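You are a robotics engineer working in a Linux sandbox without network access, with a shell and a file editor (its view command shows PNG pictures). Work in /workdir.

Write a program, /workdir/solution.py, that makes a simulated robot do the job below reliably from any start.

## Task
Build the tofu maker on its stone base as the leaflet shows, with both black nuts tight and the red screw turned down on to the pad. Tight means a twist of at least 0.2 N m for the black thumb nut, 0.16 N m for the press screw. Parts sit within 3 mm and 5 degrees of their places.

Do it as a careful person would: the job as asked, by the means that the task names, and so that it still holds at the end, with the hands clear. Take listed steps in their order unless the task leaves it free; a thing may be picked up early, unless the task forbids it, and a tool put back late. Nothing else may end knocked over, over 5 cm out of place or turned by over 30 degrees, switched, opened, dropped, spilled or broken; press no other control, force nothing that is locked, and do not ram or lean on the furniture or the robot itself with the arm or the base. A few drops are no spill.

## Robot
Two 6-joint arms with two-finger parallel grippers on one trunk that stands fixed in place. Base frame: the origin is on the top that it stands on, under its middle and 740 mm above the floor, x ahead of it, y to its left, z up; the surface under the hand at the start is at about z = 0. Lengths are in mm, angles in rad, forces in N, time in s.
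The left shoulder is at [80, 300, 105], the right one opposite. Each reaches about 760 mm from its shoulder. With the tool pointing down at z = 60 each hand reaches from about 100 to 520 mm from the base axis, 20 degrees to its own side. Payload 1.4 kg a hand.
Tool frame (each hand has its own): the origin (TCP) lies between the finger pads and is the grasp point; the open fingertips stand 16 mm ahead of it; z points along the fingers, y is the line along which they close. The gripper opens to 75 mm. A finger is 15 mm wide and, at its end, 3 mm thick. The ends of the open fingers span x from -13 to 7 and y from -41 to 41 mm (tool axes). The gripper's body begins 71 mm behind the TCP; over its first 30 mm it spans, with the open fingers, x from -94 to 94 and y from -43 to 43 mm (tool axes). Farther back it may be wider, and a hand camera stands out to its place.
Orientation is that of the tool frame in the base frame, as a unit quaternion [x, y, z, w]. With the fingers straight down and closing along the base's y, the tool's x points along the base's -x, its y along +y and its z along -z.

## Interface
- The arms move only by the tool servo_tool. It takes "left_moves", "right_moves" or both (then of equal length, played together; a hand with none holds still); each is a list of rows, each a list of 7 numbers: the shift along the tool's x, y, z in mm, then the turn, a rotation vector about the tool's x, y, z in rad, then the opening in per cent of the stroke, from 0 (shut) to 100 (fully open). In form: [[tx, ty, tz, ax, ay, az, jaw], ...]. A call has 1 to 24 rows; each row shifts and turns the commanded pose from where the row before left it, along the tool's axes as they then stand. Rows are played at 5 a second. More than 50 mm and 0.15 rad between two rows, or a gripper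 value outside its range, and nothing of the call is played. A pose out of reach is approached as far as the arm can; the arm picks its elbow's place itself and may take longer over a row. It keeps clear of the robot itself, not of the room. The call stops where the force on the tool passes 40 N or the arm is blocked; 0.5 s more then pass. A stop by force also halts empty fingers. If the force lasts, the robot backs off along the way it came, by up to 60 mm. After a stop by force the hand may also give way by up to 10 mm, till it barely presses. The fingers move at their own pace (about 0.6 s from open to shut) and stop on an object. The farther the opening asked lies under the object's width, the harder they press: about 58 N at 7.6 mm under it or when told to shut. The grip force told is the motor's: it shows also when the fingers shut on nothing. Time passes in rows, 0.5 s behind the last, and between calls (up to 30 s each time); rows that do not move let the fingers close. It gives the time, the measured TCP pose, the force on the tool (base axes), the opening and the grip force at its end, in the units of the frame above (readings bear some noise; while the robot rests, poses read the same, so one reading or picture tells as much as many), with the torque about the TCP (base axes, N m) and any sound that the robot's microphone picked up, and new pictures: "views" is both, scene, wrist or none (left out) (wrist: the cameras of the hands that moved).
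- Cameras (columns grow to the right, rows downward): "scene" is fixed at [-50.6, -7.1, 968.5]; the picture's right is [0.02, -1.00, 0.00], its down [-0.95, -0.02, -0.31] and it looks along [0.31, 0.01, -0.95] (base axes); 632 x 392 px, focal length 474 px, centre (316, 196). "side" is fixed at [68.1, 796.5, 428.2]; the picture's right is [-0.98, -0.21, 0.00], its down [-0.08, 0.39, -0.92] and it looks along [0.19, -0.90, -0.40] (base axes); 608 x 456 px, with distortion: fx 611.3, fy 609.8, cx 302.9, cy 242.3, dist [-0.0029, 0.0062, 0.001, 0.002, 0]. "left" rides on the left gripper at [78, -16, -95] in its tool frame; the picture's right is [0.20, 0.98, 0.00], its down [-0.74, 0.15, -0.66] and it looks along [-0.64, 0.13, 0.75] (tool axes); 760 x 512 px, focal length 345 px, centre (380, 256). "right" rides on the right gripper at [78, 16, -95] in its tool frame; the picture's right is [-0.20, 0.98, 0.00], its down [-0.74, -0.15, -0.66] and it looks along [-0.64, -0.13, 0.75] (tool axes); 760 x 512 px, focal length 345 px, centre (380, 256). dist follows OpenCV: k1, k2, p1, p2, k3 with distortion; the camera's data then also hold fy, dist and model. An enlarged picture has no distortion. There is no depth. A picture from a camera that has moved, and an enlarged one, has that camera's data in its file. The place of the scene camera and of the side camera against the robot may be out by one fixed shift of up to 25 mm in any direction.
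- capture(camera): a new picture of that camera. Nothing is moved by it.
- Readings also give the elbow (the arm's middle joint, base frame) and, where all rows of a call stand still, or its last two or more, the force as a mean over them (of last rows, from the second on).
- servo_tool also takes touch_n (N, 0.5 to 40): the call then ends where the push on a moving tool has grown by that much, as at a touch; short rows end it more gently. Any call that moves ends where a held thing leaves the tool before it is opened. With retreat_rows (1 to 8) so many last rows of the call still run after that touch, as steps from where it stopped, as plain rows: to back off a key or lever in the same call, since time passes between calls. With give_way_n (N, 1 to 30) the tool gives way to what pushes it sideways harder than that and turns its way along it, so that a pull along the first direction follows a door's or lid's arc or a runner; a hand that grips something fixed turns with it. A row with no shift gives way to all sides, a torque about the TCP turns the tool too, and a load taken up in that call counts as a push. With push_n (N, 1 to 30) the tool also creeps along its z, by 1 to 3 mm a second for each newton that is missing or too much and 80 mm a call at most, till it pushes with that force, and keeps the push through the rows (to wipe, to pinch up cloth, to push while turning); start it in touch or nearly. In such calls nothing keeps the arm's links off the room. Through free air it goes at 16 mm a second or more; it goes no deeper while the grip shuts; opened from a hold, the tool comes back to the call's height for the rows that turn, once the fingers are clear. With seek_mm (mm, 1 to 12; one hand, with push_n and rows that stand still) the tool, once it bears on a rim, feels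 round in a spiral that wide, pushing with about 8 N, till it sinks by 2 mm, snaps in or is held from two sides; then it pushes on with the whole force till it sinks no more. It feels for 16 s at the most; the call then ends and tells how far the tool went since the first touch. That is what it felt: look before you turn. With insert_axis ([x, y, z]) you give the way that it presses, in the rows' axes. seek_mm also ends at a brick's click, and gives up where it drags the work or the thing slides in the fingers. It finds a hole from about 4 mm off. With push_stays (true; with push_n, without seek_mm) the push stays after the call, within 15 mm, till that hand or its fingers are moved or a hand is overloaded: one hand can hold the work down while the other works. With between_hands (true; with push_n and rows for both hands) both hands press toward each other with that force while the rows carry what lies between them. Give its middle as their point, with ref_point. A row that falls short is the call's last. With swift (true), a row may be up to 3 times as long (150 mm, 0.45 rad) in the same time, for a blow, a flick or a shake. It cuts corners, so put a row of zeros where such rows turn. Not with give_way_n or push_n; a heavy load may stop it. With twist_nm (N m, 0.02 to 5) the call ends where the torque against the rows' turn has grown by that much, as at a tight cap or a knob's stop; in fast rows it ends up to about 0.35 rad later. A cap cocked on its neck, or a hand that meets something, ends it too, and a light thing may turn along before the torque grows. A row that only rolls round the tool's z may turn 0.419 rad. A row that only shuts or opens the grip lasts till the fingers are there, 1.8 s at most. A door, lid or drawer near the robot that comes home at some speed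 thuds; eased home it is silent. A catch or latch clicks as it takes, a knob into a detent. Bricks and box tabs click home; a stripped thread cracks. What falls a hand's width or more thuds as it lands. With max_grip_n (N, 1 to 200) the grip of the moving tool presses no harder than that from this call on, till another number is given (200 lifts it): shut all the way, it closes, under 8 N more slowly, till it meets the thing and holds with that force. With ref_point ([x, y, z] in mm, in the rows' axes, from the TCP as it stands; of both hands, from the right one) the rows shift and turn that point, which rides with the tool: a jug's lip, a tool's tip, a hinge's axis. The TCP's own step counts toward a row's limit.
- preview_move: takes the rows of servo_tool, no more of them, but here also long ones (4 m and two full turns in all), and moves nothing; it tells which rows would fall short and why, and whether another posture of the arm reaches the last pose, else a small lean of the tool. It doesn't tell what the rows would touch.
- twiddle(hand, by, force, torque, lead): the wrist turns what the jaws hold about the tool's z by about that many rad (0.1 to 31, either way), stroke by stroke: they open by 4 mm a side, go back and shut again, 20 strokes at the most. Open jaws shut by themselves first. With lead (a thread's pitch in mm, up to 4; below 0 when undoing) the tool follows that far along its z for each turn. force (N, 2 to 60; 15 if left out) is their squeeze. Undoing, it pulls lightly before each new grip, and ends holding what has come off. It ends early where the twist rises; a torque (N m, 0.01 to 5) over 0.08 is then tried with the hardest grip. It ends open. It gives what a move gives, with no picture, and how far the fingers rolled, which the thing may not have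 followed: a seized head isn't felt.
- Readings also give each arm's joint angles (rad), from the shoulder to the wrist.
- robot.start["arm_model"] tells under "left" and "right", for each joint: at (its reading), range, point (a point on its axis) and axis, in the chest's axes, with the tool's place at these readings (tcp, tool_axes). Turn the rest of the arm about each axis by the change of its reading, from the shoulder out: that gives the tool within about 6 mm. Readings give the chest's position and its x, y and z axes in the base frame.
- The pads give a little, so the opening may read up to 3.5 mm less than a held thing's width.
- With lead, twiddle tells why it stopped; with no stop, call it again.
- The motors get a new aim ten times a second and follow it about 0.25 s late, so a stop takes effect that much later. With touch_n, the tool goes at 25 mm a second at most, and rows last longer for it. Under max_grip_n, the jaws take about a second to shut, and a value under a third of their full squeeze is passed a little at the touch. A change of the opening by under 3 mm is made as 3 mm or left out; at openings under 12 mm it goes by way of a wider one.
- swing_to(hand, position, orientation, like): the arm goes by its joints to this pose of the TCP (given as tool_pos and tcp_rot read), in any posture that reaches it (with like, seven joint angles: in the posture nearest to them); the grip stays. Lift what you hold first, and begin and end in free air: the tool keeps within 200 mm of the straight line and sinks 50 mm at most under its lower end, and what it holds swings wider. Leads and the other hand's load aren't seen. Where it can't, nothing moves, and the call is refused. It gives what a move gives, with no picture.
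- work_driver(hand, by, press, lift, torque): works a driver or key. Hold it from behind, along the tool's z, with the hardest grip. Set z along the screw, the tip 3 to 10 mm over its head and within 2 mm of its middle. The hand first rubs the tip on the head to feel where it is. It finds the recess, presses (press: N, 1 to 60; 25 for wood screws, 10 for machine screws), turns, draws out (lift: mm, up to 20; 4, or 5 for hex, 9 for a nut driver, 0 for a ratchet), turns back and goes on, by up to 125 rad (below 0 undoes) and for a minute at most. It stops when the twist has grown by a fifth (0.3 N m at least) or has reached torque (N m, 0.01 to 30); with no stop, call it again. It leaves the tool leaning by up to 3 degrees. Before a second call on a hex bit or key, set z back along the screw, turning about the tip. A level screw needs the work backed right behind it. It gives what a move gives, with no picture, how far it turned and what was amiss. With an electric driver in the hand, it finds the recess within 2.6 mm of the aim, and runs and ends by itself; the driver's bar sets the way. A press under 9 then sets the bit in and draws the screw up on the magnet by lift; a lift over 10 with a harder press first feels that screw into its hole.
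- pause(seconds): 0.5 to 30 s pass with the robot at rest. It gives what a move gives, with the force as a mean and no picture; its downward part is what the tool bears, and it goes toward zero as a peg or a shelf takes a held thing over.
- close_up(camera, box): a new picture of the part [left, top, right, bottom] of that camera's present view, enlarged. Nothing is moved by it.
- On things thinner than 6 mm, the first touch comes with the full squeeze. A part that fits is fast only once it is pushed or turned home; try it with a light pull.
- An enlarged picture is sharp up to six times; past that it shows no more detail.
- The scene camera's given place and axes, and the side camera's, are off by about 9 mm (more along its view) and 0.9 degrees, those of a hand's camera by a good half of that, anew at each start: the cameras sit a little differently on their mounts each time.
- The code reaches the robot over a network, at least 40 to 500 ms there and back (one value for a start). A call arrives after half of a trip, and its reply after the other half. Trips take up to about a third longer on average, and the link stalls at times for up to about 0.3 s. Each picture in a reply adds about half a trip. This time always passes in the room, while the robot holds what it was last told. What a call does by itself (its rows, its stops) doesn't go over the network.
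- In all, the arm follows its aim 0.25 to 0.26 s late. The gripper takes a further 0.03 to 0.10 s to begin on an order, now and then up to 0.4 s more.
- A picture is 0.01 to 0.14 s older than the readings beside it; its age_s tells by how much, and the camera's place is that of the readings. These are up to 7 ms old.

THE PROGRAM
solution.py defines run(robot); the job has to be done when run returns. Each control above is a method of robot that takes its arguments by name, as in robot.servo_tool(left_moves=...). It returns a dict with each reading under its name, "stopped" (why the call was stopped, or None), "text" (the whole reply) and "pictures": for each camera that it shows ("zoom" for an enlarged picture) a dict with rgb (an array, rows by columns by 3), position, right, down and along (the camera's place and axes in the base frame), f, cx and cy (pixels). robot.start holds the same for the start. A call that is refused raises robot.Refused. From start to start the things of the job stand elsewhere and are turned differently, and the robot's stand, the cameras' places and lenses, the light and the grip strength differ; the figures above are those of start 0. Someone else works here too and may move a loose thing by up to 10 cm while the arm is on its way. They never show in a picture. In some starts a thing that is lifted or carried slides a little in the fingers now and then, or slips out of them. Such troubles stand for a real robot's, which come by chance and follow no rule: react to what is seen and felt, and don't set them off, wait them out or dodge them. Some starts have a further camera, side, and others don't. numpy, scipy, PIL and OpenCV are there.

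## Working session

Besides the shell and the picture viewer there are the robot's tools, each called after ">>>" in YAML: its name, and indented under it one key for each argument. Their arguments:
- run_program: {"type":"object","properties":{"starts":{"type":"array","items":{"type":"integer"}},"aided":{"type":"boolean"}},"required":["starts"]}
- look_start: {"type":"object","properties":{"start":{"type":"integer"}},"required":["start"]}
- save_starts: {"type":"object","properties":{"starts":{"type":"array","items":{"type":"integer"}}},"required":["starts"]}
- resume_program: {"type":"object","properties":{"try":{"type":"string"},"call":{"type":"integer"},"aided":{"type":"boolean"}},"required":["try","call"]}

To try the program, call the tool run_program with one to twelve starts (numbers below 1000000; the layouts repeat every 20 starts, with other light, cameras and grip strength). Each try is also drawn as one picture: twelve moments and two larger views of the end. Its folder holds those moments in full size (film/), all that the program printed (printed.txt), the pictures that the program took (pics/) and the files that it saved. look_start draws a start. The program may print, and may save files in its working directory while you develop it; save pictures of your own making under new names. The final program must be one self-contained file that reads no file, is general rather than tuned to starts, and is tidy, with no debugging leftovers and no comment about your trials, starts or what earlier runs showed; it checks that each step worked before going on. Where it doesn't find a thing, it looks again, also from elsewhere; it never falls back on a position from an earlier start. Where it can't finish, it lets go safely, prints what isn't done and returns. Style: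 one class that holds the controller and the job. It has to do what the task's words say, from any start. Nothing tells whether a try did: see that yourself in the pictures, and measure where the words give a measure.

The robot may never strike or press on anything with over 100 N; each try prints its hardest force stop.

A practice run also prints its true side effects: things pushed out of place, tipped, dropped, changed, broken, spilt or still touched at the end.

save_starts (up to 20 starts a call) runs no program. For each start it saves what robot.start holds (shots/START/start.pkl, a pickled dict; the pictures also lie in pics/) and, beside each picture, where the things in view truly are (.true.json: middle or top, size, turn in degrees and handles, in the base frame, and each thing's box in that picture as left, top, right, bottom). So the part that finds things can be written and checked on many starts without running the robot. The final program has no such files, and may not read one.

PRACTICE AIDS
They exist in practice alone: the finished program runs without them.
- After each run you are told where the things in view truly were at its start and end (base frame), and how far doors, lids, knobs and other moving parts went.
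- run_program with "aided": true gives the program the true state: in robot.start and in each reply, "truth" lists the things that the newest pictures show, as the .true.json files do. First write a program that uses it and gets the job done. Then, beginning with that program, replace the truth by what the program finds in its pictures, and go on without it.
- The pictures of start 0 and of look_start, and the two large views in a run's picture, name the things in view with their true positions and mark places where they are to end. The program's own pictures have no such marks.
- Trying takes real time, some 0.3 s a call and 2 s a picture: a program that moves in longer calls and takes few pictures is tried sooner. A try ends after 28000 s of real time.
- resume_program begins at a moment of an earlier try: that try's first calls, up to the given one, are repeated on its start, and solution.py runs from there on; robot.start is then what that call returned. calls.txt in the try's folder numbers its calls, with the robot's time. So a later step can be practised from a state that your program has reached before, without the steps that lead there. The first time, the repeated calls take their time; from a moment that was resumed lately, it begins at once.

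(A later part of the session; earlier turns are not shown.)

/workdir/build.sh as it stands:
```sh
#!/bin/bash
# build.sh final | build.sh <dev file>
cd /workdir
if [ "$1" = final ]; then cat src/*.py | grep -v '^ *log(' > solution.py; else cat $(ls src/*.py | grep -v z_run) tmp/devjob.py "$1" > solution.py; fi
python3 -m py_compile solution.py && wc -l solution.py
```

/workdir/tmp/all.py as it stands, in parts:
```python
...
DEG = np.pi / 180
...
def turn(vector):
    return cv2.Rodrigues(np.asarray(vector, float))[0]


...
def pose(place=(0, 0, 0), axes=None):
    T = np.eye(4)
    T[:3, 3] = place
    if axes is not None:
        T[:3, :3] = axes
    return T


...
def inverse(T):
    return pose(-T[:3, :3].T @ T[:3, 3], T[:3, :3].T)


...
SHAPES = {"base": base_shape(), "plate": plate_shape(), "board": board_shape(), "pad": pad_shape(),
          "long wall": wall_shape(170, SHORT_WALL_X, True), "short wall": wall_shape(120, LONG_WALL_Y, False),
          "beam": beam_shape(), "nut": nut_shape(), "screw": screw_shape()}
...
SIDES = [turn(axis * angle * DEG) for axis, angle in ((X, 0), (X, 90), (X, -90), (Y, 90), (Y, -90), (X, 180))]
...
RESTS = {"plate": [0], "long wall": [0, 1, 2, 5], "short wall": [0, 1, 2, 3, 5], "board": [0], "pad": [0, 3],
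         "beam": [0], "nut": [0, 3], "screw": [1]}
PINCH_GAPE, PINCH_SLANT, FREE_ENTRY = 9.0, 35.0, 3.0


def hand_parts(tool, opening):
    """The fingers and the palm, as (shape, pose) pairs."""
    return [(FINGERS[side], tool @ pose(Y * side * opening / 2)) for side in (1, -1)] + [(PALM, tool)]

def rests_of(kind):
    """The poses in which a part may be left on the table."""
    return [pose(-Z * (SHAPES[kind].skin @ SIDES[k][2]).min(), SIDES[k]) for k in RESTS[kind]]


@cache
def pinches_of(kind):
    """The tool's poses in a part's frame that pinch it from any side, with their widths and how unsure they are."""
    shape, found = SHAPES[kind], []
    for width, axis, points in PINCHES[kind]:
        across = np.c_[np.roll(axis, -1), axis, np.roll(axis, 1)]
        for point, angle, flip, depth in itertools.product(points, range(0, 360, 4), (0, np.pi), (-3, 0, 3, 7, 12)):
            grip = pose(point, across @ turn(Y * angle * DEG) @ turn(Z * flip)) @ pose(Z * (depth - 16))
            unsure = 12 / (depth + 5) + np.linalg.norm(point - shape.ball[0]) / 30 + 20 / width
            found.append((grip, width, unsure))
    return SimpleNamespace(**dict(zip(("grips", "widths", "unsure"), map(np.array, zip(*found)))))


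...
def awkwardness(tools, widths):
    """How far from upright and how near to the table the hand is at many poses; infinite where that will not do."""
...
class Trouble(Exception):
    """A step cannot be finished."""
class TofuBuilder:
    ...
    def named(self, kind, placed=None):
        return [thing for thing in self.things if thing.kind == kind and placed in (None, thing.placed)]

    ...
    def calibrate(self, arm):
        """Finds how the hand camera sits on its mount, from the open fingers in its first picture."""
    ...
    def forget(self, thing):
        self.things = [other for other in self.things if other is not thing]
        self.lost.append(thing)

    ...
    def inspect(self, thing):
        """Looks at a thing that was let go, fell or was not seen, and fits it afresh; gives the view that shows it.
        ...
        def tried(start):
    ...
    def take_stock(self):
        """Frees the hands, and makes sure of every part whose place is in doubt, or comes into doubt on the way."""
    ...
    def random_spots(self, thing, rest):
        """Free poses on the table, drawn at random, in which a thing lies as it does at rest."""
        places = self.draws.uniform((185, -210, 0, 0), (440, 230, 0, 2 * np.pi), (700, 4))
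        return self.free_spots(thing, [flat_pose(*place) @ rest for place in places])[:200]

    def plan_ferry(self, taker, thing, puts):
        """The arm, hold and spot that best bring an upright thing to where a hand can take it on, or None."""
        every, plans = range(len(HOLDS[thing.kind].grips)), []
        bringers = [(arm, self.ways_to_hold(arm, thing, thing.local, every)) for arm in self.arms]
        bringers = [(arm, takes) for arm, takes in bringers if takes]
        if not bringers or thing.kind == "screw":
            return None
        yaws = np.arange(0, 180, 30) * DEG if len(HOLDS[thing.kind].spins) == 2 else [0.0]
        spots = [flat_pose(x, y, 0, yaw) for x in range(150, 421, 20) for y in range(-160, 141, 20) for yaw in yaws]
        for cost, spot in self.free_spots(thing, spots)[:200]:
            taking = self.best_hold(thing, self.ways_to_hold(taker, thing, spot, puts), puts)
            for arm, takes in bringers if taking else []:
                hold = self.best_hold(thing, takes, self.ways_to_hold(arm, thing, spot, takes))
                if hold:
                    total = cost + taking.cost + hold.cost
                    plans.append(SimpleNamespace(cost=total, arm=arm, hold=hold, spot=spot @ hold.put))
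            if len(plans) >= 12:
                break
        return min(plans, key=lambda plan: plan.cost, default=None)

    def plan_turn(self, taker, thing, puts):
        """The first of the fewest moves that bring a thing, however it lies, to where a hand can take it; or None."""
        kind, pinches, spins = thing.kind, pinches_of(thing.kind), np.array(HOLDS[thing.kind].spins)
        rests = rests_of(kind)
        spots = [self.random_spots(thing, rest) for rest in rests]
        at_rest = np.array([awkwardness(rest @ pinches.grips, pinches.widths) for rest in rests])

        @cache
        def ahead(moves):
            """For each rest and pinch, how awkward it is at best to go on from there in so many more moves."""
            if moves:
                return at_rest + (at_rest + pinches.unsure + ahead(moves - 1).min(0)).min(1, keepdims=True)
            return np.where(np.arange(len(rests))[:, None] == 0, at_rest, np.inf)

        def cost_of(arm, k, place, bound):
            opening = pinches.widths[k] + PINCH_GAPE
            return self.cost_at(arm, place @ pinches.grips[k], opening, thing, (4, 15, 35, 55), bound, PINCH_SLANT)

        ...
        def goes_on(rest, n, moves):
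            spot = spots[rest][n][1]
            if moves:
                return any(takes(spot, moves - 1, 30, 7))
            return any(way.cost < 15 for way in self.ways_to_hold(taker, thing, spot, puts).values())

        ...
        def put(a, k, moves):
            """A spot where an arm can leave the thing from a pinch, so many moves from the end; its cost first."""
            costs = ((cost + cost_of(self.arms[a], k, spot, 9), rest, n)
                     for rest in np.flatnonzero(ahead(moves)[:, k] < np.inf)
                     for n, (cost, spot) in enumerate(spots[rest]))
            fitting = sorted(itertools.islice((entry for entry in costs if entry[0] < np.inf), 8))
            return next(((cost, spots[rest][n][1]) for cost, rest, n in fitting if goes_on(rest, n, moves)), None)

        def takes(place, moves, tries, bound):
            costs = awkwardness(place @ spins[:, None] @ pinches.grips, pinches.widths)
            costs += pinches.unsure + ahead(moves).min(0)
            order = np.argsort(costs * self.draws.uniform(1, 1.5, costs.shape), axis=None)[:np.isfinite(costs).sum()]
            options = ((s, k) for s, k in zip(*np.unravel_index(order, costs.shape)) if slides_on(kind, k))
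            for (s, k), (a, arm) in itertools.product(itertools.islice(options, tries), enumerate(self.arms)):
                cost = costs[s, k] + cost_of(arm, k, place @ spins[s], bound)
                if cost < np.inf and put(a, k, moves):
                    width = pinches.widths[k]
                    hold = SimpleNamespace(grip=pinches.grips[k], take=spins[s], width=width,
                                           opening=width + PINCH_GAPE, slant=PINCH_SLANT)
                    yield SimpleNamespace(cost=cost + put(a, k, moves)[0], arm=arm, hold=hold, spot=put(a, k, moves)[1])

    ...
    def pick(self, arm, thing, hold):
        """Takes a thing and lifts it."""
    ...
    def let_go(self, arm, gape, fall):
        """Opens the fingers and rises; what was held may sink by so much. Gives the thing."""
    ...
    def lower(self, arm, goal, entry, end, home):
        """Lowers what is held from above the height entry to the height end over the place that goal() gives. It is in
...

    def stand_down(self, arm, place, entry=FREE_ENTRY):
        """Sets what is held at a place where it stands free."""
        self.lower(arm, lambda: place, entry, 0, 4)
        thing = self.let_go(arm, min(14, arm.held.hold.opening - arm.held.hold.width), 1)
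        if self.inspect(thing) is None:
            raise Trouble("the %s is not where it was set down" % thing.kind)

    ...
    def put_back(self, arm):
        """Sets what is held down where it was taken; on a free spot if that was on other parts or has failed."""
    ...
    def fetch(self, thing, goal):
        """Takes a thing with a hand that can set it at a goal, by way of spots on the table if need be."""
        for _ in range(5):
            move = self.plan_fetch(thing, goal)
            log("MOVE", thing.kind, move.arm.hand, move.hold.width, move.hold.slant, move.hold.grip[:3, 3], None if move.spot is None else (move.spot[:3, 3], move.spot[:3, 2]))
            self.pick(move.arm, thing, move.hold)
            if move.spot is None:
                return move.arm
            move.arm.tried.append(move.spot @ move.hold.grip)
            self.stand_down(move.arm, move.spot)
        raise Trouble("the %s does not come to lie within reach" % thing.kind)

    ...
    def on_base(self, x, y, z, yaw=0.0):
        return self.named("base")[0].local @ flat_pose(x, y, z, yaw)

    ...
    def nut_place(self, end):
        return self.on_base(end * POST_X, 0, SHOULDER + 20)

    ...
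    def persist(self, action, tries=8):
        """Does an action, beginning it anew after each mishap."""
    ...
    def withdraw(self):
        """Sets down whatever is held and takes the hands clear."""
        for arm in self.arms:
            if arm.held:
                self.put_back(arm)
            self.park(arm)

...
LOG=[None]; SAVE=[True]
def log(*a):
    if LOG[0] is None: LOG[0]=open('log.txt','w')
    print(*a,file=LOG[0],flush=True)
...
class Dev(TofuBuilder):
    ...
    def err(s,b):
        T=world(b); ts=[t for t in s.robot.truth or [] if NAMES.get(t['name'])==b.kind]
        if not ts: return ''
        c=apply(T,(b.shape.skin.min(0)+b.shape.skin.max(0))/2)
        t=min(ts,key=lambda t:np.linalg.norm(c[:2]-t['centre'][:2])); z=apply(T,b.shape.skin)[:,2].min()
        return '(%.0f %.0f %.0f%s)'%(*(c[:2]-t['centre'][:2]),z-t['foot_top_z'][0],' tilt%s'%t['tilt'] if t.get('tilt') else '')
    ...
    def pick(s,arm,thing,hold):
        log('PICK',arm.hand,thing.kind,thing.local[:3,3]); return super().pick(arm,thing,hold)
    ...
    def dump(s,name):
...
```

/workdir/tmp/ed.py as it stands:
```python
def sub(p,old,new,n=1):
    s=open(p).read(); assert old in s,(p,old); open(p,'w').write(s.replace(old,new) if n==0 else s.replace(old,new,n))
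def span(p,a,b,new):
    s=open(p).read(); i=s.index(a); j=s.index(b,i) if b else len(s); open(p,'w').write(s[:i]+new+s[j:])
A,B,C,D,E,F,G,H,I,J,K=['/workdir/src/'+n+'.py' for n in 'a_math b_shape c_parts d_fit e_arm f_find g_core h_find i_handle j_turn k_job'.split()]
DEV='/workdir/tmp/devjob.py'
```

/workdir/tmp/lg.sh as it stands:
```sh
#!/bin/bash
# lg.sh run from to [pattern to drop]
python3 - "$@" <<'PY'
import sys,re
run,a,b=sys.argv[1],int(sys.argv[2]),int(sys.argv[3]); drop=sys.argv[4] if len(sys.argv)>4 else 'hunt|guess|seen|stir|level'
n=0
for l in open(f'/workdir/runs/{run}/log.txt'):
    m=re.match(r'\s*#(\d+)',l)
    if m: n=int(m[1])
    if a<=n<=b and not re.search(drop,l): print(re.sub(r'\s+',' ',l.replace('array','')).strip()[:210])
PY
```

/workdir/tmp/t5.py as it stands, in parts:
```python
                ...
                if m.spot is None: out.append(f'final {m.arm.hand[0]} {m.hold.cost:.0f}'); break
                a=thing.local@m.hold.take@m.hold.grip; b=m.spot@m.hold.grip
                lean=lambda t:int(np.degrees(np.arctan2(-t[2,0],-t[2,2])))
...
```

```bash
cd /workdir && cat > tmp/e51.py <<'E'
from ed import *
sub(G,'''PINCH_GAPE, PINCH_SLANT, FREE_ENTRY = 9.0, 35.0, 3.0
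''','''PINCH_GAPE, PINCH_SLANT, FREE_ENTRY = 9.0, 35.0, 3.0

# The hand cannot make a quarter turn close to the table, so the low parts are let go tipped (deg) and sink to rest.
TIPS = {"pad": (0, -16, 16), "nut": (0, -16, 16)}
''')
span(G,'def rests_of(kind):','\n\n@cache\ndef pinches_of','''def rests_of(kind, tip=0):
    """The poses in which a part may be left on the table, or those tipped by some degrees about its y."""
    sides = [SIDES[k] @ turn(Y * tip * DEG) for k in RESTS[kind]]
    return [pose(-Z * (SHAPES[kind].skin @ side[2]).min(), side) for side in sides]
''')
sub(I,'''                    plans.append(SimpleNamespace(cost=total, arm=arm, hold=hold, spot=spot @ hold.put))''',
'''                    plans.append(SimpleNamespace(cost=total, arm=arm, hold=hold, spot=spot @ hold.put, tip=np.eye(4)))''')
span(I,'''        rests = rests_of(kind)
        spots = [self.random_spots''','''        def cost_of(arm, k, place, bound):''','''        rests, tips = rests_of(kind), TIPS.get(kind, [0])
        spots = [self.random_spots(thing, rest) for rest in rests]
        leaving = np.array([[awkwardness(rest @ pinches.grips, pinches.widths) + abs(tip) / 30
                             for rest in rests_of(kind, tip)] for tip in tips])

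        @cache
        def ahead(moves):
            """For each rest and pinch, how awkward it is at best to go on from there in so many more moves."""
            if moves:
                return leaving.min(0) + (leaving[0] + pinches.unsure + ahead(moves - 1).min(0)).min(1, keepdims=True)
            return np.where(np.arange(len(rests))[:, None] == 0, leaving.min(0), np.inf)

        @cache
        def tip_for(rest, k):
            return inverse(rests[rest]) @ rests_of(kind, tips[leaving[:, rest, k].argmin()])[rest]

''')
span(I,'''            """A spot where an arm can leave the thing from a pinch''','''        def takes(place, moves''','''            """How an arm can leave the thing from a pinch, so many moves from the end: cost, spot and tip; or None."""
            costs = ((cost + cost_of(self.arms[a], k, spot @ tip_for(rest, k), 9), rest, n)
                     for rest in np.flatnonzero(ahead(moves)[:, k] < np.inf)
                     for n, (cost, spot) in enumerate(spots[rest]))
            fitting = sorted(itertools.islice((entry for entry in costs if entry[0] < np.inf), 8))
            return next(((cost, spots[rest][n][1], tip_for(rest, k))
                         for cost, rest, n in fitting if goes_on(rest, n, moves)), None)

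''')
sub(I,'''                    width = pinches.widths[k]
''','''                    width, (more, spot, tip) = pinches.widths[k], put(a, k, moves)
''')
sub(I,'''yield SimpleNamespace(cost=cost + put(a, k, moves)[0], arm=arm, hold=hold, spot=put(a, k, moves)[1])''','''yield SimpleNamespace(cost=cost + more, arm=arm, hold=hold, spot=spot, tip=tip)''')
span(I,'    def stand_down(','        if self.inspect(thing) is None:','''    def stand_down(self, arm, place, entry=FREE_ENTRY, tip=np.eye(4)):
        """Sets what is held at a place where it stands free, or lets it go tipped so that it sinks into that place."""
        self.lower(arm, lambda: place @ tip, entry, 0, 4)
        thing = self.let_go(arm, min(14, arm.held.hold.opening - arm.held.hold.width), 1)
        thing.local = thing.local @ inverse(tip)
''')
sub(I,'''            move.arm.tried.append(move.spot @ move.hold.grip)
            self.stand_down(move.arm, move.spot)''','''            move.arm.tried.append(move.spot @ move.tip @ move.hold.grip)
            self.stand_down(move.arm, move.spot, tip=move.tip)''')
sub('/workdir/tmp/t5.py','b=m.spot@m.hold.grip','b=m.spot@m.tip@m.hold.grip')
E
cd tmp && python3 e51.py && cd .. && export OMP_NUM_THREADS=1 && (timeout 550 python3 tmp/t5.py 1 pad:5:4 pad:3:4 > tmp/o1.txt 2>&1 &  timeout 550 python3 tmp/t5.py 2 nut:5:4 nut:3:4 > tmp/o2.txt 2>&1; wait); cat tmp/o1.txt tmp/o2.txt
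```

```text
pad 5 [ 416 -206] -17 r w28 -28>46 tip8/15 @199,-32 c21 | l w28 42>-32 tip12/12 @321,-34 c13 | final l 5 18s
pad 5 [237 -25] -61 r w28 -28>46 tip5/13 @212,-5 c21 | l w28 46>-27 tip12/9 @248,-43 c18 | final l 3 16s
pad 5 [301 -86] -75 r w28 -27>46 tip8/15 @205,-60 c21 | l w28 46>-27 tip12/9 @232,-30 c13 | final l 3 19s
pad 5 [235  -5] 48 r w28 -27>46 tip5/13 @199,-32 c21 | l w28 41>-32 tip12/12 @257,-51 c13 | final l 4 20s
pad 3 [229  15] -5 r w28 -10>-10 tip7/7 @209,-23 c16 | r w28 -29>44 tip11/12 @212,-1 c13 | final l 3 16s
pad 3 [161  44] 165 l w28 38>-36 tip14/12 @286,-67 c27 | final l 4 12s
pad 3 [223 246] -176 r w28 37>-36 tip14/14 @189,14 c19 | final l 3 12s
pad 3 [204 222] 69 l w28 6>6 tip7/7 @207,11 c15 | r w28 -29>44 tip11/12 @237,-17 c13 | final l 3 19s
nut 5 [234 229] 33 l w26 -27>46 tip6/14 @212,-31 c22 | r w26 41>-32 tip11/10 @221,5 c13 | final l 1 10s
nut 5 [ 165 -121] -122 l w26 -28>46 tip5/14 @226,-31 c22 | r w26 42>-32 tip11/10 @203,-15 c13 | final l 1 11s
nut 5 [192 -19] -118 r w26 -28>46 tip6/14 @205,-60 c22 | l w26 41>-32 tip11/10 @252,-29 c13 | final l 1 15s
nut 5 [367 -93] -26 r w26 -23>50 tip6/14 @212,-5 c23 | l w26 41>-32 tip13/12 @268,-49 c17 | final l 2 12s
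nut 3 [207 275] -114 r w26 46>-27 tip11/10 @204,-39 c12 | final l 1 4s
nut 3 [245  40] 78 l w26 38>-36 tip13/12 @286,-67 c21 | final l 1 10s
nut 3 [161 156] 164 l w26 38>-36 tip13/12 @261,-55 c18 | final l 1 7s
nut 3 [ 264 -172] 62 l w26 42>-32 tip11/10 @239,4 c13 | final l 1 6s
```

```bash
cd /workdir && cat > tmp/flip1.py <<'E'
class Flip(Dev):
    def upset(s,thing,side):
        kind=thing.kind; saved=RESTS[kind]
        def once():
            s.take_stock()
            if (thing.local[:3,:3].T@Z)@SIDES[side][2]>0.95: return False
            RESTS[kind]=[side,3] if side!=3 else [3]; s.ways_to_hold=lambda *a,**k:{0:SimpleNamespace(cost=0)}
            try: move=s.plan_turn(s.left,thing,None)
            finally: RESTS[kind]=saved; del s.ways_to_hold
            if move is None: raise Trouble('no upset plan')
            log('UPSET',kind,move.arm.hand,move.spot[:3,3],move.spot[:3,2])
            s.pick(move.arm,thing,move.hold); s.stand_down(move.arm,move.spot,tip=move.tip); return True
        for _ in range(4):
            if not s.persist(once,4): break
        print('upset',kind,int(np.arccos(thing.local[2,2])/DEG),s.err(thing),'call',s.robot.n)
    def right_it(s,thing,goal):
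        def once():
            s.take_stock(); arm=s.fetch(thing,goal); print(' righted',thing.kind,s.err(thing),'call',s.robot.n); s.put_back(arm)
        s.persist(once)
def run(robot):
    s=Flip(robot)
    try:
        for arm in s.arms: s.calibrate(arm)
        s.persist(s.survey,3)
        for kind,goal in (('pad',s.on_base(0,0,112)),('nut',s.nut_place(1))):
            thing=s.named(kind)[0]
            try:
                s.upset(thing,5); s.forget(thing); s.dump('s%04d'%s.robot.n); s.right_it(thing,goal)
            except Trouble as e: print('FAILED',kind,e)
        s.withdraw()
    except Exception as e: traceback.print_exc(file=LOG[0]); print('CRASH',s.robot.n,repr(e))
    log('END',s.robot.n,s.robot.last['t'],time.process_time())
E
./build.sh tmp/flip1.py; export OMP_NUM_THREADS=1; (nohup python3 tmp/t5.py 3 screw:1:3 screw:5:3 screw:3:2 long_wall:1:3 long_wall:5:2 short_wall:1:3 short_wall:5:2 board:1:1 board:5:1 beam:1:1 plate:1:1 > tmp/o1.txt 2>&1 &)
```

```text
2622 solution.py
```

>>> run_program:
  starts: [312,1,6,14,8]
  aided: true

```text
start 312: the program ran to its end; ended at 847 s after 312 calls; force stops 0; side effects: none; picture: runs/046_start312/film.png
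truly, at the start (base frame, mm): tofu maker base middle [336.0, 150.0, 88.0], turned -93.0 degrees; drain plate middle [280.0, -64.0, 6.0], turned -93.0 degrees; long mould wall middle [276.0, -262.0, 40.0], turned 4.0 degrees; short mould wall middle [270.0, -174.0, 40.0], turned 4.0 degrees; long mould wall middle [278.0, -306.0, 40.0], turned 4.0 degrees; short mould wall middle [273.0, -218.0, 40.0], turned 4.0 degrees; pressing board middle [189.0, 175.0, 20.0], turned -103.0 degrees; pressure pad middle [202.0, -107.0, 8.0], turned -92.0 degrees; cross beam middle [447.0, 130.0, 10.0], turned -90.0 degrees; black thumb nut middle [363.0, -57.0, 8.0], turned -64.0 degrees; black thumb nut middle [411.0, -91.0, 8.0], turned -90.0 degrees; press screw middle [164.0, 298.0, 41.0], turned -93.0 degrees; drying rack middle [274.0, -240.0, 10.0], turned 4.0 degrees; green leaf glass middle [305.0, 460.0, 38.0], turned -90.0 degrees; screw stand middle [164.0, 298.0, 16.0], turned -93.0 degrees; amber tea flask middle [210.0, 460.0, 33.0], turned -90.0 degrees
truly, at the end (base frame, mm): tofu maker base middle [336.0, 150.0, 88.0], turned -93.0 degrees; drain plate middle [280.0, -64.0, 6.0], turned -93.0 degrees; long mould wall middle [276.0, -262.0, 40.0], turned 4.0 degrees; short mould wall middle [270.0, -174.0, 40.0], turned 4.0 degrees; long mould wall middle [278.0, -306.0, 40.0], turned 4.0 degrees; short mould wall middle [273.0, -218.0, 40.0], turned 4.0 degrees; pressing board middle [189.0, 175.0, 20.0], turned -103.0 degrees; pressure pad middle [232.0, 85.0, 8.0], turned 18.0 degrees; cross beam middle [447.0, 130.0, 10.0], turned -90.0 degrees; black thumb nut middle [363.0, -57.0, 8.0], turned -64.0 degrees; black thumb nut middle [203.0, -19.0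, 8.0], turned -159.0 degrees; press screw middle [164.0, 298.0, 41.0], turned -93.0 degrees; green leaf glass middle [305.0, 460.0, 38.0], turned -90.0 degrees; amber tea flask middle [210.0, 460.0, 33.0], turned -90.0 degrees; screw stand middle [164.0, 298.0, 16.0], turned -93.0 degrees; drying rack middle [274.0, -240.0, 10.0], turned 4.0 degrees
the right arm finds no clear way; trying again
the right arm finds no clear way; trying again
the left arm finds no clear way; trying again
upset pad 179 (1 0 -0 tilt180) call 80
the pad is not seen where it was; trying again
 righted pad (0 1 0) call 166
upset nut 179 (-0 -1 0 tilt164) call 233
 righted nut (1 -0 -0) call 292

start 1: the program ran to its end; ended at 898 s after 355 calls; force stops 0; side effects: none; picture: runs/046_start1/film.png
truly, at the start (base frame, mm): tofu maker base middle [331.0, 126.0, 88.0], turned -90.0 degrees; drain plate middle [260.0, -80.0, 6.0], turned -102.0 degrees; long mould wall middle [324.0, -277.0, 40.0], turned -2.0 degrees; short mould wall middle [327.0, -189.0, 40.0], turned -2.0 degrees; long mould wall middle [323.0, -321.0, 40.0], turned -2.0 degrees; short mould wall middle [325.0, -233.0, 40.0], turned -2.0 degrees; pressing board middle [185.0, 210.0, 20.0], turned -74.0 degrees; pressure pad middle [181.0, -17.0, 8.0], turned -82.0 degrees; cross beam middle [449.0, 133.0, 10.0], turned -89.0 degrees; black thumb nut middle [405.0, -52.0, 8.0], turned -109.0 degrees; black thumb nut middle [456.0, -91.0, 8.0], turned -97.0 degrees; press screw middle [365.0, 339.0, 41.0], turned -98.0 degrees; screw stand middle [365.0, 339.0, 16.0], turned -98.0 degrees; drying rack middle [325.0, -255.0, 10.0], turned -2.0 degrees; green leaf glass middle [305.0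, 460.0, 38.0], turned -90.0 degrees; amber tea flask middle [210.0, 460.0, 33.0], turned -90.0 degrees
truly, at the end (base frame, mm): tofu maker base middle [331.0, 126.0, 88.0], turned -90.0 degrees; drain plate middle [260.0, -80.0, 6.0], turned -102.0 degrees; long mould wall middle [324.0, -277.0, 40.0], turned -2.0 degrees; short mould wall middle [327.0, -189.0, 40.0], turned -2.0 degrees; long mould wall middle [323.0, -321.0, 40.0], turned -2.0 degrees; short mould wall middle [325.0, -233.0, 40.0], turned -2.0 degrees; pressing board middle [185.0, 210.0, 20.0], turned -74.0 degrees; pressure pad middle [234.0, -189.0, 8.0], turned 86.0 degrees; cross beam middle [449.0, 133.0, 10.0], turned -89.0 degrees; black thumb nut middle [347.0, -60.0, 8.0], turned 134.0 degrees; black thumb nut middle [456.0, -91.0, 8.0], turned -97.0 degrees; press screw middle [365.0, 339.0, 41.0], turned -98.0 degrees; green leaf glass middle [305.0, 460.0, 38.0], turned -90.0 degrees; screw stand middle [365.0, 339.0, 16.0], turned -98.0 degrees; amber tea flask middle [210.0, 460.0, 33.0], turned -90.0 degrees; drying rack middle [325.0, -255.0, 10.0], turned -2.0 degrees
the right arm was stopped: out of reach; trying again
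upset pad 179 (1 0 0 tilt180) call 106
 righted pad (-1 0 -1) call 177
upset nut 179 (-1 -2 1 tilt164) call 248
the nut is not seen where it was; trying again
 righted nut (0 -1 0) call 340

start 6: the program ran to its end; ended at 673 s after 259 calls; force stops 0; side effects: none; picture: runs/046_start6/film.png
truly, at the start (base frame, mm): tofu maker base middle [339.0, 141.0, 88.0], turned -94.0 degrees; drain plate middle [293.0, -84.0, 6.0], turned -87.0 degrees; long mould wall middle [243.0, -269.0, 40.0], turned -13.0 degrees; short mould wall middle [262.0, -183.0, 40.0], turned -13.0 degrees; long mould wall middle [233.0, -312.0, 40.0], turned -13.0 degrees; short mould wall middle [253.0, -226.0, 40.0], turned -13.0 degrees; pressing board middle [191.0, 89.0, 20.0], turned -114.0 degrees; pressure pad middle [172.0, -58.0, 8.0], turned -62.0 degrees; cross beam middle [460.0, 119.0, 10.0], turned -88.0 degrees; black thumb nut middle [377.0, -52.0, 8.0], turned -106.0 degrees; black thumb nut middle [430.0, -124.0, 8.0], turned -107.0 degrees; press screw middle [176.0, 263.0, 41.0], turned -60.0 degrees; drying rack middle [248.0, -247.0, 10.0], turned -13.0 degrees; green leaf glass middle [305.0, 460.0, 38.0], turned -90.0 degrees; screw stand middle [176.0, 263.0, 16.0], turned -60.0 degrees; amber tea flask middle [210.0, 460.0, 33.0], turned -90.0 degrees
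truly, at the end (base frame, mm): tofu maker base middle [339.0, 141.0, 88.0], turned -94.0 degrees; drain plate middle [293.0, -84.0, 6.0], turned -87.0 degrees; long mould wall middle [243.0, -269.0, 40.0], turned -13.0 degrees; short mould wall middle [262.0, -183.0, 40.0], turned -13.0 degrees; long mould wall middle [233.0, -312.0, 40.0], turned -13.0 degrees; short mould wall middle [253.0, -226.0, 40.0], turned -13.0 degrees; pressing board middle [191.0, 89.0, 20.0], turned -114.0 degrees; pressure pad middle [200.0, -4.0, 8.0], turned -88.0 degrees; cross beam middle [460.0, 119.0, 10.0], turned -88.0 degrees; black thumb nut middle [377.0, -52.0, 8.0], turned -106.0 degrees; black thumb nut middle [395.0, -154.0, 8.0], turned -5.0 degrees; press screw middle [176.0, 263.0, 41.0], turned -60.0 degrees; green leaf glass middle [305.0, 460.0, 38.0], turned -90.0 degrees; amber tea flask middle [210.0, 460.0, 33.0], turned -90.0 degrees; drying rack middle [248.0, -247.0, 10.0], turned -13.0 degrees; screw stand middle [176.0, 263.0, 16.0], turned -60.0 degrees
upset pad 179 (1 0 0 tilt180) call 58
 righted pad (1 -0 -0 tilt1) call 121
upset nut 179 (2 1 1 tilt164) call 181
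 righted nut (2 0 0) call 245

start 14: the program ran to its end; ended at 738 s after 286 calls; force stops 0; side effects: none; picture: runs/046_start14/film.png
truly, at the start (base frame, mm): tofu maker base middle [349.0, 138.0, 88.0], turned -89.0 degrees; drain plate middle [277.0, -87.0, 6.0], turned -78.0 degrees; long mould wall middle [227.0, -272.0, 40.0], turned 1.0 degrees; short mould wall middle [225.0, -184.0, 40.0], turned 1.0 degrees; long mould wall middle [228.0, -316.0, 40.0], turned 1.0 degrees; short mould wall middle [226.0, -228.0, 40.0], turned 1.0 degrees; pressing board middle [218.0, 100.0, 20.0], turned -76.0 degrees; pressure pad middle [172.0, -87.0, 8.0], turned -97.0 degrees; cross beam middle [470.0, 136.0, 10.0], turned -96.0 degrees; black thumb nut middle [424.0, -79.0, 8.0], turned -117.0 degrees; black thumb nut middle [364.0, -28.0, 8.0], turned -96.0 degrees; press screw middle [196.0, 247.0, 41.0], turned -86.0 degrees; drying rack middle [227.0, -250.0, 10.0], turned 1.0 degrees; green leaf glass middle [305.0, 460.0, 38.0], turned -90.0 degrees; screw stand middle [196.0, 247.0, 16.0], turned -86.0 degrees; amber tea flask middle [210.0, 460.0, 33.0], turned -90.0 degrees
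truly, at the end (base frame, mm): tofu maker base middle [349.0, 138.0, 88.0], turned -89.0 degrees; drain plate middle [277.0, -89.0, 6.0], turned -77.0 degrees; long mould wall middle [227.0, -272.0, 40.0], turned 1.0 degrees; short mould wall middle [225.0, -184.0, 40.0], turned 1.0 degrees; long mould wall middle [228.0, -316.0, 40.0], turned 1.0 degrees; short mould wall middle [226.0, -228.0, 40.0], turned 1.0 degrees; pressing board middle [218.0, 100.0, 20.0], turned -76.0 degrees; pressure pad middle [193.0, -104.0, 8.0], turned 71.0 degrees; cross beam middle [470.0, 136.0, 10.0], turned -96.0 degrees; black thumb nut middle [424.0, -79.0, 8.0], turned -117.0 degrees; black thumb nut middle [370.0, -60.0, 8.0], turned -92.0 degrees; press screw middle [196.0, 247.0, 41.0], turned -86.0 degrees; green leaf glass middle [305.0, 460.0, 38.0], turned -90.0 degrees; amber tea flask middle [210.0, 460.0, 33.0], turned -90.0 degrees; drying rack middle [227.0, -250.0, 10.0], turned 1.0 degrees; screw stand middle [196.0, 247.0, 16.0], turned -86.0 degrees
the pad is not where it was set down; trying again
upset pad 179 (1 1 0 tilt180) call 73
 righted pad (1 -0 -0 tilt1) call 138
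upset nut 179 (1 1 1 tilt164) call 198
 righted nut (0 0 -0 tilt1) call 270

start 8: the program ran to its end; ended at 655 s after 248 calls; force stops 0; side effects: none; picture: runs/046_start8/film.png
truly, at the start (base frame, mm): tofu maker base middle [332.0, 145.0, 88.0], turned -97.0 degrees; drain plate middle [187.0, -85.0, 6.0], turned -72.0 degrees; long mould wall middle [367.0, -253.0, 40.0], turned 3.0 degrees; short mould wall middle [363.0, -165.0, 40.0], turned 3.0 degrees; long mould wall middle [369.0, -297.0, 40.0], turned 3.0 degrees; short mould wall middle [365.0, -209.0, 40.0], turned 3.0 degrees; pressing board middle [194.0, 75.0, 20.0], turned -100.0 degrees; pressure pad middle [90.0, 27.0, 8.0], turned -67.0 degrees; cross beam middle [447.0, 130.0, 10.0], turned -90.0 degrees; black thumb nut middle [321.0, -47.0, 8.0], turned -72.0 degrees; black thumb nut middle [380.0, -84.0, 8.0], turned -56.0 degrees; press screw middle [402.0, 341.0, 41.0], turned -83.0 degrees; screw stand middle [402.0, 341.0, 16.0], turned -83.0 degrees; drying rack middle [366.0, -231.0, 10.0], turned 3.0 degrees; green leaf glass middle [305.0, 460.0, 38.0], turned -90.0 degrees; amber tea flask middle [210.0, 460.0, 33.0], turned -90.0 degrees
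truly, at the end (base frame, mm): tofu maker base middle [332.0, 145.0, 88.0], turned -97.0 degrees; drain plate middle [187.0, -85.0, 6.0], turned -72.0 degrees; long mould wall middle [367.0, -253.0, 40.0], turned 3.0 degrees; short mould wall middle [363.0, -165.0, 40.0], turned 3.0 degrees; long mould wall middle [369.0, -297.0, 40.0], turned 3.0 degrees; short mould wall middle [365.0, -209.0, 40.0], turned 3.0 degrees; pressing board middle [194.0, 75.0, 20.0], turned -100.0 degrees; pressure pad middle [277.0, -76.0, 8.0], turned 165.0 degrees; cross beam middle [447.0, 130.0, 10.0], turned -90.0 degrees; black thumb nut middle [321.0, -47.0, 8.0], turned -72.0 degrees; black thumb nut middle [260.0, -13.0, 8.0], turned -78.0 degrees; press screw middle [402.0, 341.0, 41.0], turned -83.0 degrees; green leaf glass middle [305.0, 460.0, 38.0], turned -90.0 degrees; amber tea flask middle [210.0, 460.0, 33.0], turned -90.0 degrees; screw stand middle [402.0, 341.0, 16.0], turned -83.0 degrees; drying rack middle [366.0, -231.0, 10.0], turned 3.0 degrees
upset pad 179 (1 -1 -0 tilt180) call 62
 righted pad (-0 -1 -0 tilt1) call 126
upset nut 179 (-4 -1 1 tilt164) call 188
the right arm finds no clear way; trying again
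the right arm finds no clear way; trying again
the right arm finds no clear way; trying again
the right arm finds no clear way; trying again
the right arm finds no clear way; trying again
the right arm finds no clear way; trying again
the right arm finds no clear way; trying again
FAILED nut the right arm finds no clear way
CRASH 248 Trouble('the right arm finds no clear way')
```

```bash
cd /workdir; cat tmp/o1.txt; tmp/lg.sh 046_start8 170 260 'hunt|guess|stir|level' | tail -90
```

```text
screw 1 [216 221] -149 FAIL 418s
screw 1 [176 -18] 172 FAIL 645s
#209 t=561.7 cpu0.3 seen B90(-0 -1 -0) Bd73(1 0 -0) P74(-0 -0 -0) L86(0 -1 0) S88(0 -1 0) S76(-0 -1 0) N79(1 0 0) Pd82(1 -1 -0)
#209 left at [ 276.1 -124.5 49.3] miss [-0.8 -1.3 3.6 -0.5 -0.2 0. ] F [-0.3 -0.6 -1.5]
#210 left at [ 276.7 -124. 120.6] miss [ 0.7 0.1 4.2 -0.6 -0.3 -0.1] F [ 0.8 -2.5 0.3]
#211 left at [231.1 -22.1 127. ] miss [ 0.9 -1.7 -2.3 -0.1 -0.2 -0.1] F [ 0.2 -4.7 1.3]
#212 held nut 0.76 op 23.5 grip 59.7 [-0.1 -0. 0.2 -0. 0.2 -0. ] (1 0 4 tilt106)
#212 t=572.0 cpu0.4 seen B77(0 -1 -0) Bd69(1 0 -0) P79(0 -0 -0) L65(-0 -0 0) L56(-0 -1 0) S59(0 -1 0) S74(-0 -1 0) N74(1 -0 -0)
#212 left at [229.7 -21.7 38.7] miss [ 2. -2.9 0.7 -0.4 -0.3 0. ] F [-0.1 0. 2.1]
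#213 held nut 0.74 op 23.5 grip 59.9 [ 0. 0. -0. -0.1 0. -0. ] (0 -1 4 tilt106)
#213 t=573.5 cpu0.3 seen B79(0 -1 -0) Bd75(1 0 -0) P75(0 -0 -0) L56(-0 -0 0) L55(-0 -1 0) S50(0 -1 0) S68(-0 -1 0)
#213 left at [231. -20.9 28.1] miss [ 0.5 -3. 0.6 -0.3 -0.1 -0.3] F [-0.3 -1. 1. ]
#214 held nut 0.00 op 23.5 grip 59.7 [-0. -0. 0. 0. 0. 0.] (1 -0 5 tilt106)
#214 t=575.0 cpu0.3 seen B69(0 -0 -0) Bd84(1 0 -0) P74(0 -1 -0) L62(-0 -0 0) L54(-0 -1 0) S57(0 -1 0) S83(-0 -1 0)
#214 left at [231.4 -22.5 26.2] miss [ 0.2 -1.3 2.3 -0.3 -0.2 -0. ] F [-0.5 3.9 0.9]
#215 held nut 0.76 op 23.5 grip 60.7 [0. 0. 0.1 0. 0.1 0. ] (0 -1 4 tilt106)
#215 t=576.8 cpu0.3 seen B82(0 -1 -0) Bd76(0 0 -0) P77(0 -1 -0) L64(-0 -0 0) L61(-0 -1 0) S47(0 -1 0) S70(-0 -1 0)
#215 left at [230.9 -24. 29.9] miss [ 0.4 -0.2 -1.1 -0.1 0.2 -0.2] F [ 2. -0.4 -2.6]
#216 left at [230.7 -22.7 22.5] miss [ 0.6 -1.3 2.9 -0.6 0. 0.2] F [-0.1 -0.1 2. ]
#217 left at [231.3 -26.6 20.7] miss [ 0.1 2.6 -2. 0.6 0.1 0.3] F [-0.4 2.3 2.4]
#218 held nut 0.00 op 23.3 grip 59.7 [-0. -0. -0. 0. 0. 0.] (-0 -1 4 tilt106)
#218 t=580.7 cpu0.3 seen B96(0 -0 -0) Bd81(1 0 -0) P69(0 -1 -0) L59(-0 -0 0) L57(-0 -1 0) S57(-0 -1 0)
sunk [ 1. -2.1 -0.6 -0.6 -0.1 0. ] [-1.1 0.9 3.6]
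#221 left at [216.4 -6. 46.5] miss [-0.8 1.2 -2.8 0.4 0.1 0. ] F [ 2.1 -2.5 -1.2]
#222 left at [215.9 -7.7 79.1] miss [-0.1 1.3 -2.6 0.5 -0.1 0.3] F [-0.4 -0.3 -2.8]
#223 left at [216.5 -9.9 120.9] miss [-0. 2.5 -1.4 0.5 0.2 0.1] F [ 1.2 -0.3 -2.6]
#224 t=591.9 cpu0.4 seen B64(0 -0 -0) Bm94(1 -0 -0) Bd83(1 0 -0) P91(0 -1 -0) L76(-0 -0 0) L63(-0 -1 0) S53(0 -1 0) S74(-0 -1 0) N88(1 -0 -0) Pd77(1 -1 -0)
#224 left at [226.9 -18. 118.5] miss [ 0.1 1.9 1.1 -0.1 -0. 0.1] F [-0.5 0. 0.2]
INSPECT nut 0.83 32 [-1. 2.6 -1.7 0.1 0.1 -0.7] [0.83]
#225 left at [228.8 -19.1 166.9] miss [-1.2 1.3 1.6 0.1 0. 0. ] F [-3. 5. -4.7]
#226 left at [261.7 -3.9 166.9] miss [-0.6 -2.2 1.6 -0.4 -0.5 0.1] F [ 3.2 -3.6 1.4]
#227 t=599.5 cpu0.4 seen B71(0 -0 -0) Bd72(1 0 -0) P71(0 -1 -0) L73(-0 -0 0) L86(-0 -1 0) S93(-0 -1 0) S82(-0 -1 0) N90(1 -0 -0) Pd81(1 -1 -0)
#227 left at [263.8 -7.9 114.5] miss [-3. 1.5 0.3 -0. 0.1 -0.2] F [ 3.1 -3. 1.7]
INSPECT nut 0.78 57 [-1.8 2.9 -0.4 -0.1 -0.1 -0.5] [0.78]
#227 t=599.5 cpu0.3 seen B73(0 -0 -0) Bd73(1 0 -0) P72(0 -0 -0) L77(-0 -0 0) L86(-0 -1 0) S93(-0 -1 0) S82(-0 -1 0) N90(1 -0 -0) Pd82(1 -1 -0) N75(0 -1 4 tilt90)
turn plan 0 [15.7, 15.6, 15.9, 15.9, 19.5, 18.6]
MOVE nut right 25.5 35.0 [11.7 0. 16.2] (([260. , -14.1, 0. ]), ([0., 0., 1.]))
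PICK right nut [231.1 -24.2 11.2]
#228 left at [263.3 -8.6 225.9] miss [-0.3 0.4 -0.9 0.2 0.2 0.1] F [ 1.1 -0.8 -0.1]
#229 left at [289.7 370.6 225.5] miss [ 0.2 -0.5 -0.4 -0.4 0.7 0.1] F [ 0.5 -0.9 0.7]
#230 right at [250.9 -48.4 230. ] miss [-0.5 -0.2 -1.2 0.4 -0.5 0.3] F [-1.5 -1.4 -0.7]
#231 t=617.5 cpu0.5 seen B71(0 -0 -0) Bm87(1 -0 -0) Bd75(1 1 -0) P91(0 -1 -0) S7! N92(1 -0 -0) Pd71(1 -1 -0) N79(0 -0 4 tilt90)
#231 right at [249.7 -50.4 69.2] miss [ 0.8 1.5 0.1 0. -0. 0.2] F [ 0.5 -0.8 1. ]
#232 t=619.8 cpu0.2 seen B74(0 -0 -0) Bd70(1 1 -0) P88(0 -1 -0) N92(1 -0 -0) Pd78(1 -1 -0) N74(0 -0 4 tilt90)
#232 right at [248.4 -45.4 46.2] miss [-0.4 0.2 -0.3 0.4 -0.1 -0.1] F [ 0.7 -0.5 1.9]
#233 t=622.1 cpu0.2 seen B66(0 -0 -0) Bd73(1 1 -0) P77(0 -1 -0) Pd82(1 -1 -0) N76(0 -0 4 tilt90)
#233 right at [240.8 -36.8 24. ] miss [ 0.3 0.6 -1.7 -0.2 0. 0.2] F [ 0.5 -0.9 0.8]
#235 held nut 0.76 op 22.9 grip 60.3 [ 0.3 0. 0.1 -0. 0.1 0. ] (1 -1 4 tilt90)
#235 t=626.0 cpu0.2 seen B81(0 -0 -0) Bm98(0 -0 -0) Bd80(1 1 -0) P83(0 -1 -0) N94(1 -0 -0) Pd73(1 -1 -0)
#235 right at [239.7 -35.6 57.4] miss [-0.6 0.1 1.2 0. -0. 0.1] F [-0.8 0.9 -2.1]
#236 right at [238.7 -35.5 156.5] miss [ 1. -0.1 1.1 0. 0. -0.1] F [ 0.4 -0.3 -2.6]
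#237 right at [253.6 -9.7 157.3] miss [ 0.4 -3. 0.5 -0.1 -0.4 -0.3] F [0.8 0.6 0.9]
#238 held nut 0.79 op 22.9 grip 59.6 [ 0. 0. -0. -0. -0. 0.] (1 -0 2 tilt16)
#238 t=635.3 cpu0.4 seen B78(0 -0 -0) Bd76(1 0 -0) P85(0 -1 -0) L83(-0 -0 1) L66(-0 -1 0) S71(0 -1 0) S76(-0 -1 0) Pd84(1 -1 -0)
#238 right at [254.2 -13.1 36.7] miss [-0.2 0.5 1.1 0. 0.2 0.3] F [ 0.4 -0.2 0.9]
#239 held nut 0.67 op 22.9 grip 60.4 [ -8.9 -0. -8. -0. -11.7 0. ] (3 -1 17 tilt17) SLID
#239 t=636.9 cpu0.3 seen B74(0 -0 -0) Bd90(1 0 -0) P86(0 -1 -0) L87(-0 -0 0) L63(-0 -1 0) S72(-0 -1 0) S78(-0 -1 0) Pd86(1 -1 -0)
#239 right at [252.9 -13.3 25.9] miss [ 0.5 1. 2. 0.2 -0.3 -0.1] F [-0.4 0. 1.7]
#240 held nut 0.92 op 22.9 grip 60.2 [ 9.1 -0. 7.5 0.1 10.3 -0.1] (2 -1 4 tilt26) SLID
#240 t=639.3 cpu0.4 seen B80(0 -0 -0) Bm98(0 -0 -0) Bd76(1 0 -0) P87(0 -1 -0) L77(-0 -0 1) L63(-0 -1 0) S67(-0 -1 0) S71(-0 -1 0) N89(1 -0 -0) Pd86(1 -1 -0)
#240 right at [254.8 -14.8 22.6] miss [-3.1 2.4 -6.6 1.6 1.4 -0.1] F [-1.8 -0.4 3.3]
#241 held nut 0.98 op 22.9 grip 59.7 [-4. -0. 2.6 0. 10.1 -0. ] (5 -1 2 tilt18) SLID
#241 t=642.3 cpu0.3 seen B78(0 -0 -0) Bd84(1 0 -0) P87(0 -1 -0) L85(-0 -0 1) L66(-0 -0 0) S67(0 -1 0) S76(-0 -1 0) Pd77(1 -1 -0)
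#241 right at [251.3 -11.2 27.4] miss [ 0.4 -0.7 0.1 -0.2 -0.3 -0.1] F [2.1 1.9 0.5]
#242 right at [247.5 -10.2 23.6] miss [ 0.2 -0.9 -2.6 -0.9 -0.7 0.3] F [ 1.9 -2.1 7.9]
#243 right at [247.4 -9.7 23.8] miss [ 0.3 -1.3 -4.9 -0.9 -0.4 0.1] F [ 2.1 -0.1 7.3]
#244 held nut 0.85 op 22.9 grip 59.5 [ 7.9 -0.2 11. 0.2 -13.2 0. ] (11 -3 -7 tilt8) SLID
#244 t=647.3 cpu0.3 seen Bd79(1 0 -0) P79(0 -1 -0) L81(-0 -0 0) L63(-0 -0 0) S66(-0 -1 0) S81(-0 -1 0) Pd82(1 -1 -0)
sunk [ 7.6 -0.7 -4.3 -2.3 -12.3 -0.6] [ 1.9 -1.2 6.7]
#247 right at [218.3 -3.3 44.7] miss [ 0.4 0.7 -0.8 0.2 0.3 0.3] F [ 1.7 -3.6 -0.4]
#248 right at [218.2 -2.8 74. ] miss [-0.6 -0.2 0.6 0.3 -0.3 0.2] F [-0.6 0.1 -2. ]
TROUBLE 248 the right arm finds no clear way
TROUBLE 248 the right arm finds no clear way
TROUBLE 248 the right arm finds no clear way
TROUBLE 248 the right arm finds no clear way
TROUBLE 248 the right arm finds no clear way
TROUBLE 248 the right arm finds no clear way
TROUBLE 248 the right arm finds no clear way
Traceback (most recent call last):
File "solution.py", line 2620, in run
s.withdraw()
~~~~~~~~~~^^
File "solution.py", line 2464, in withdraw
self.park(arm)
~~~~~~~~~^^^^^
File "solution.py", line 1590, in park
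self.go(arm, PARKS[arm.hand])
~~~~~~~^^^^^^^^^^^^^^^^^^^^^^
File "solution.py", line 1582, in go
raise Trouble("the %s arm finds no clear way" % arm.hand)
<run_path>.Trouble: the right arm finds no clear way
END 248 655.0 168.0031576
```

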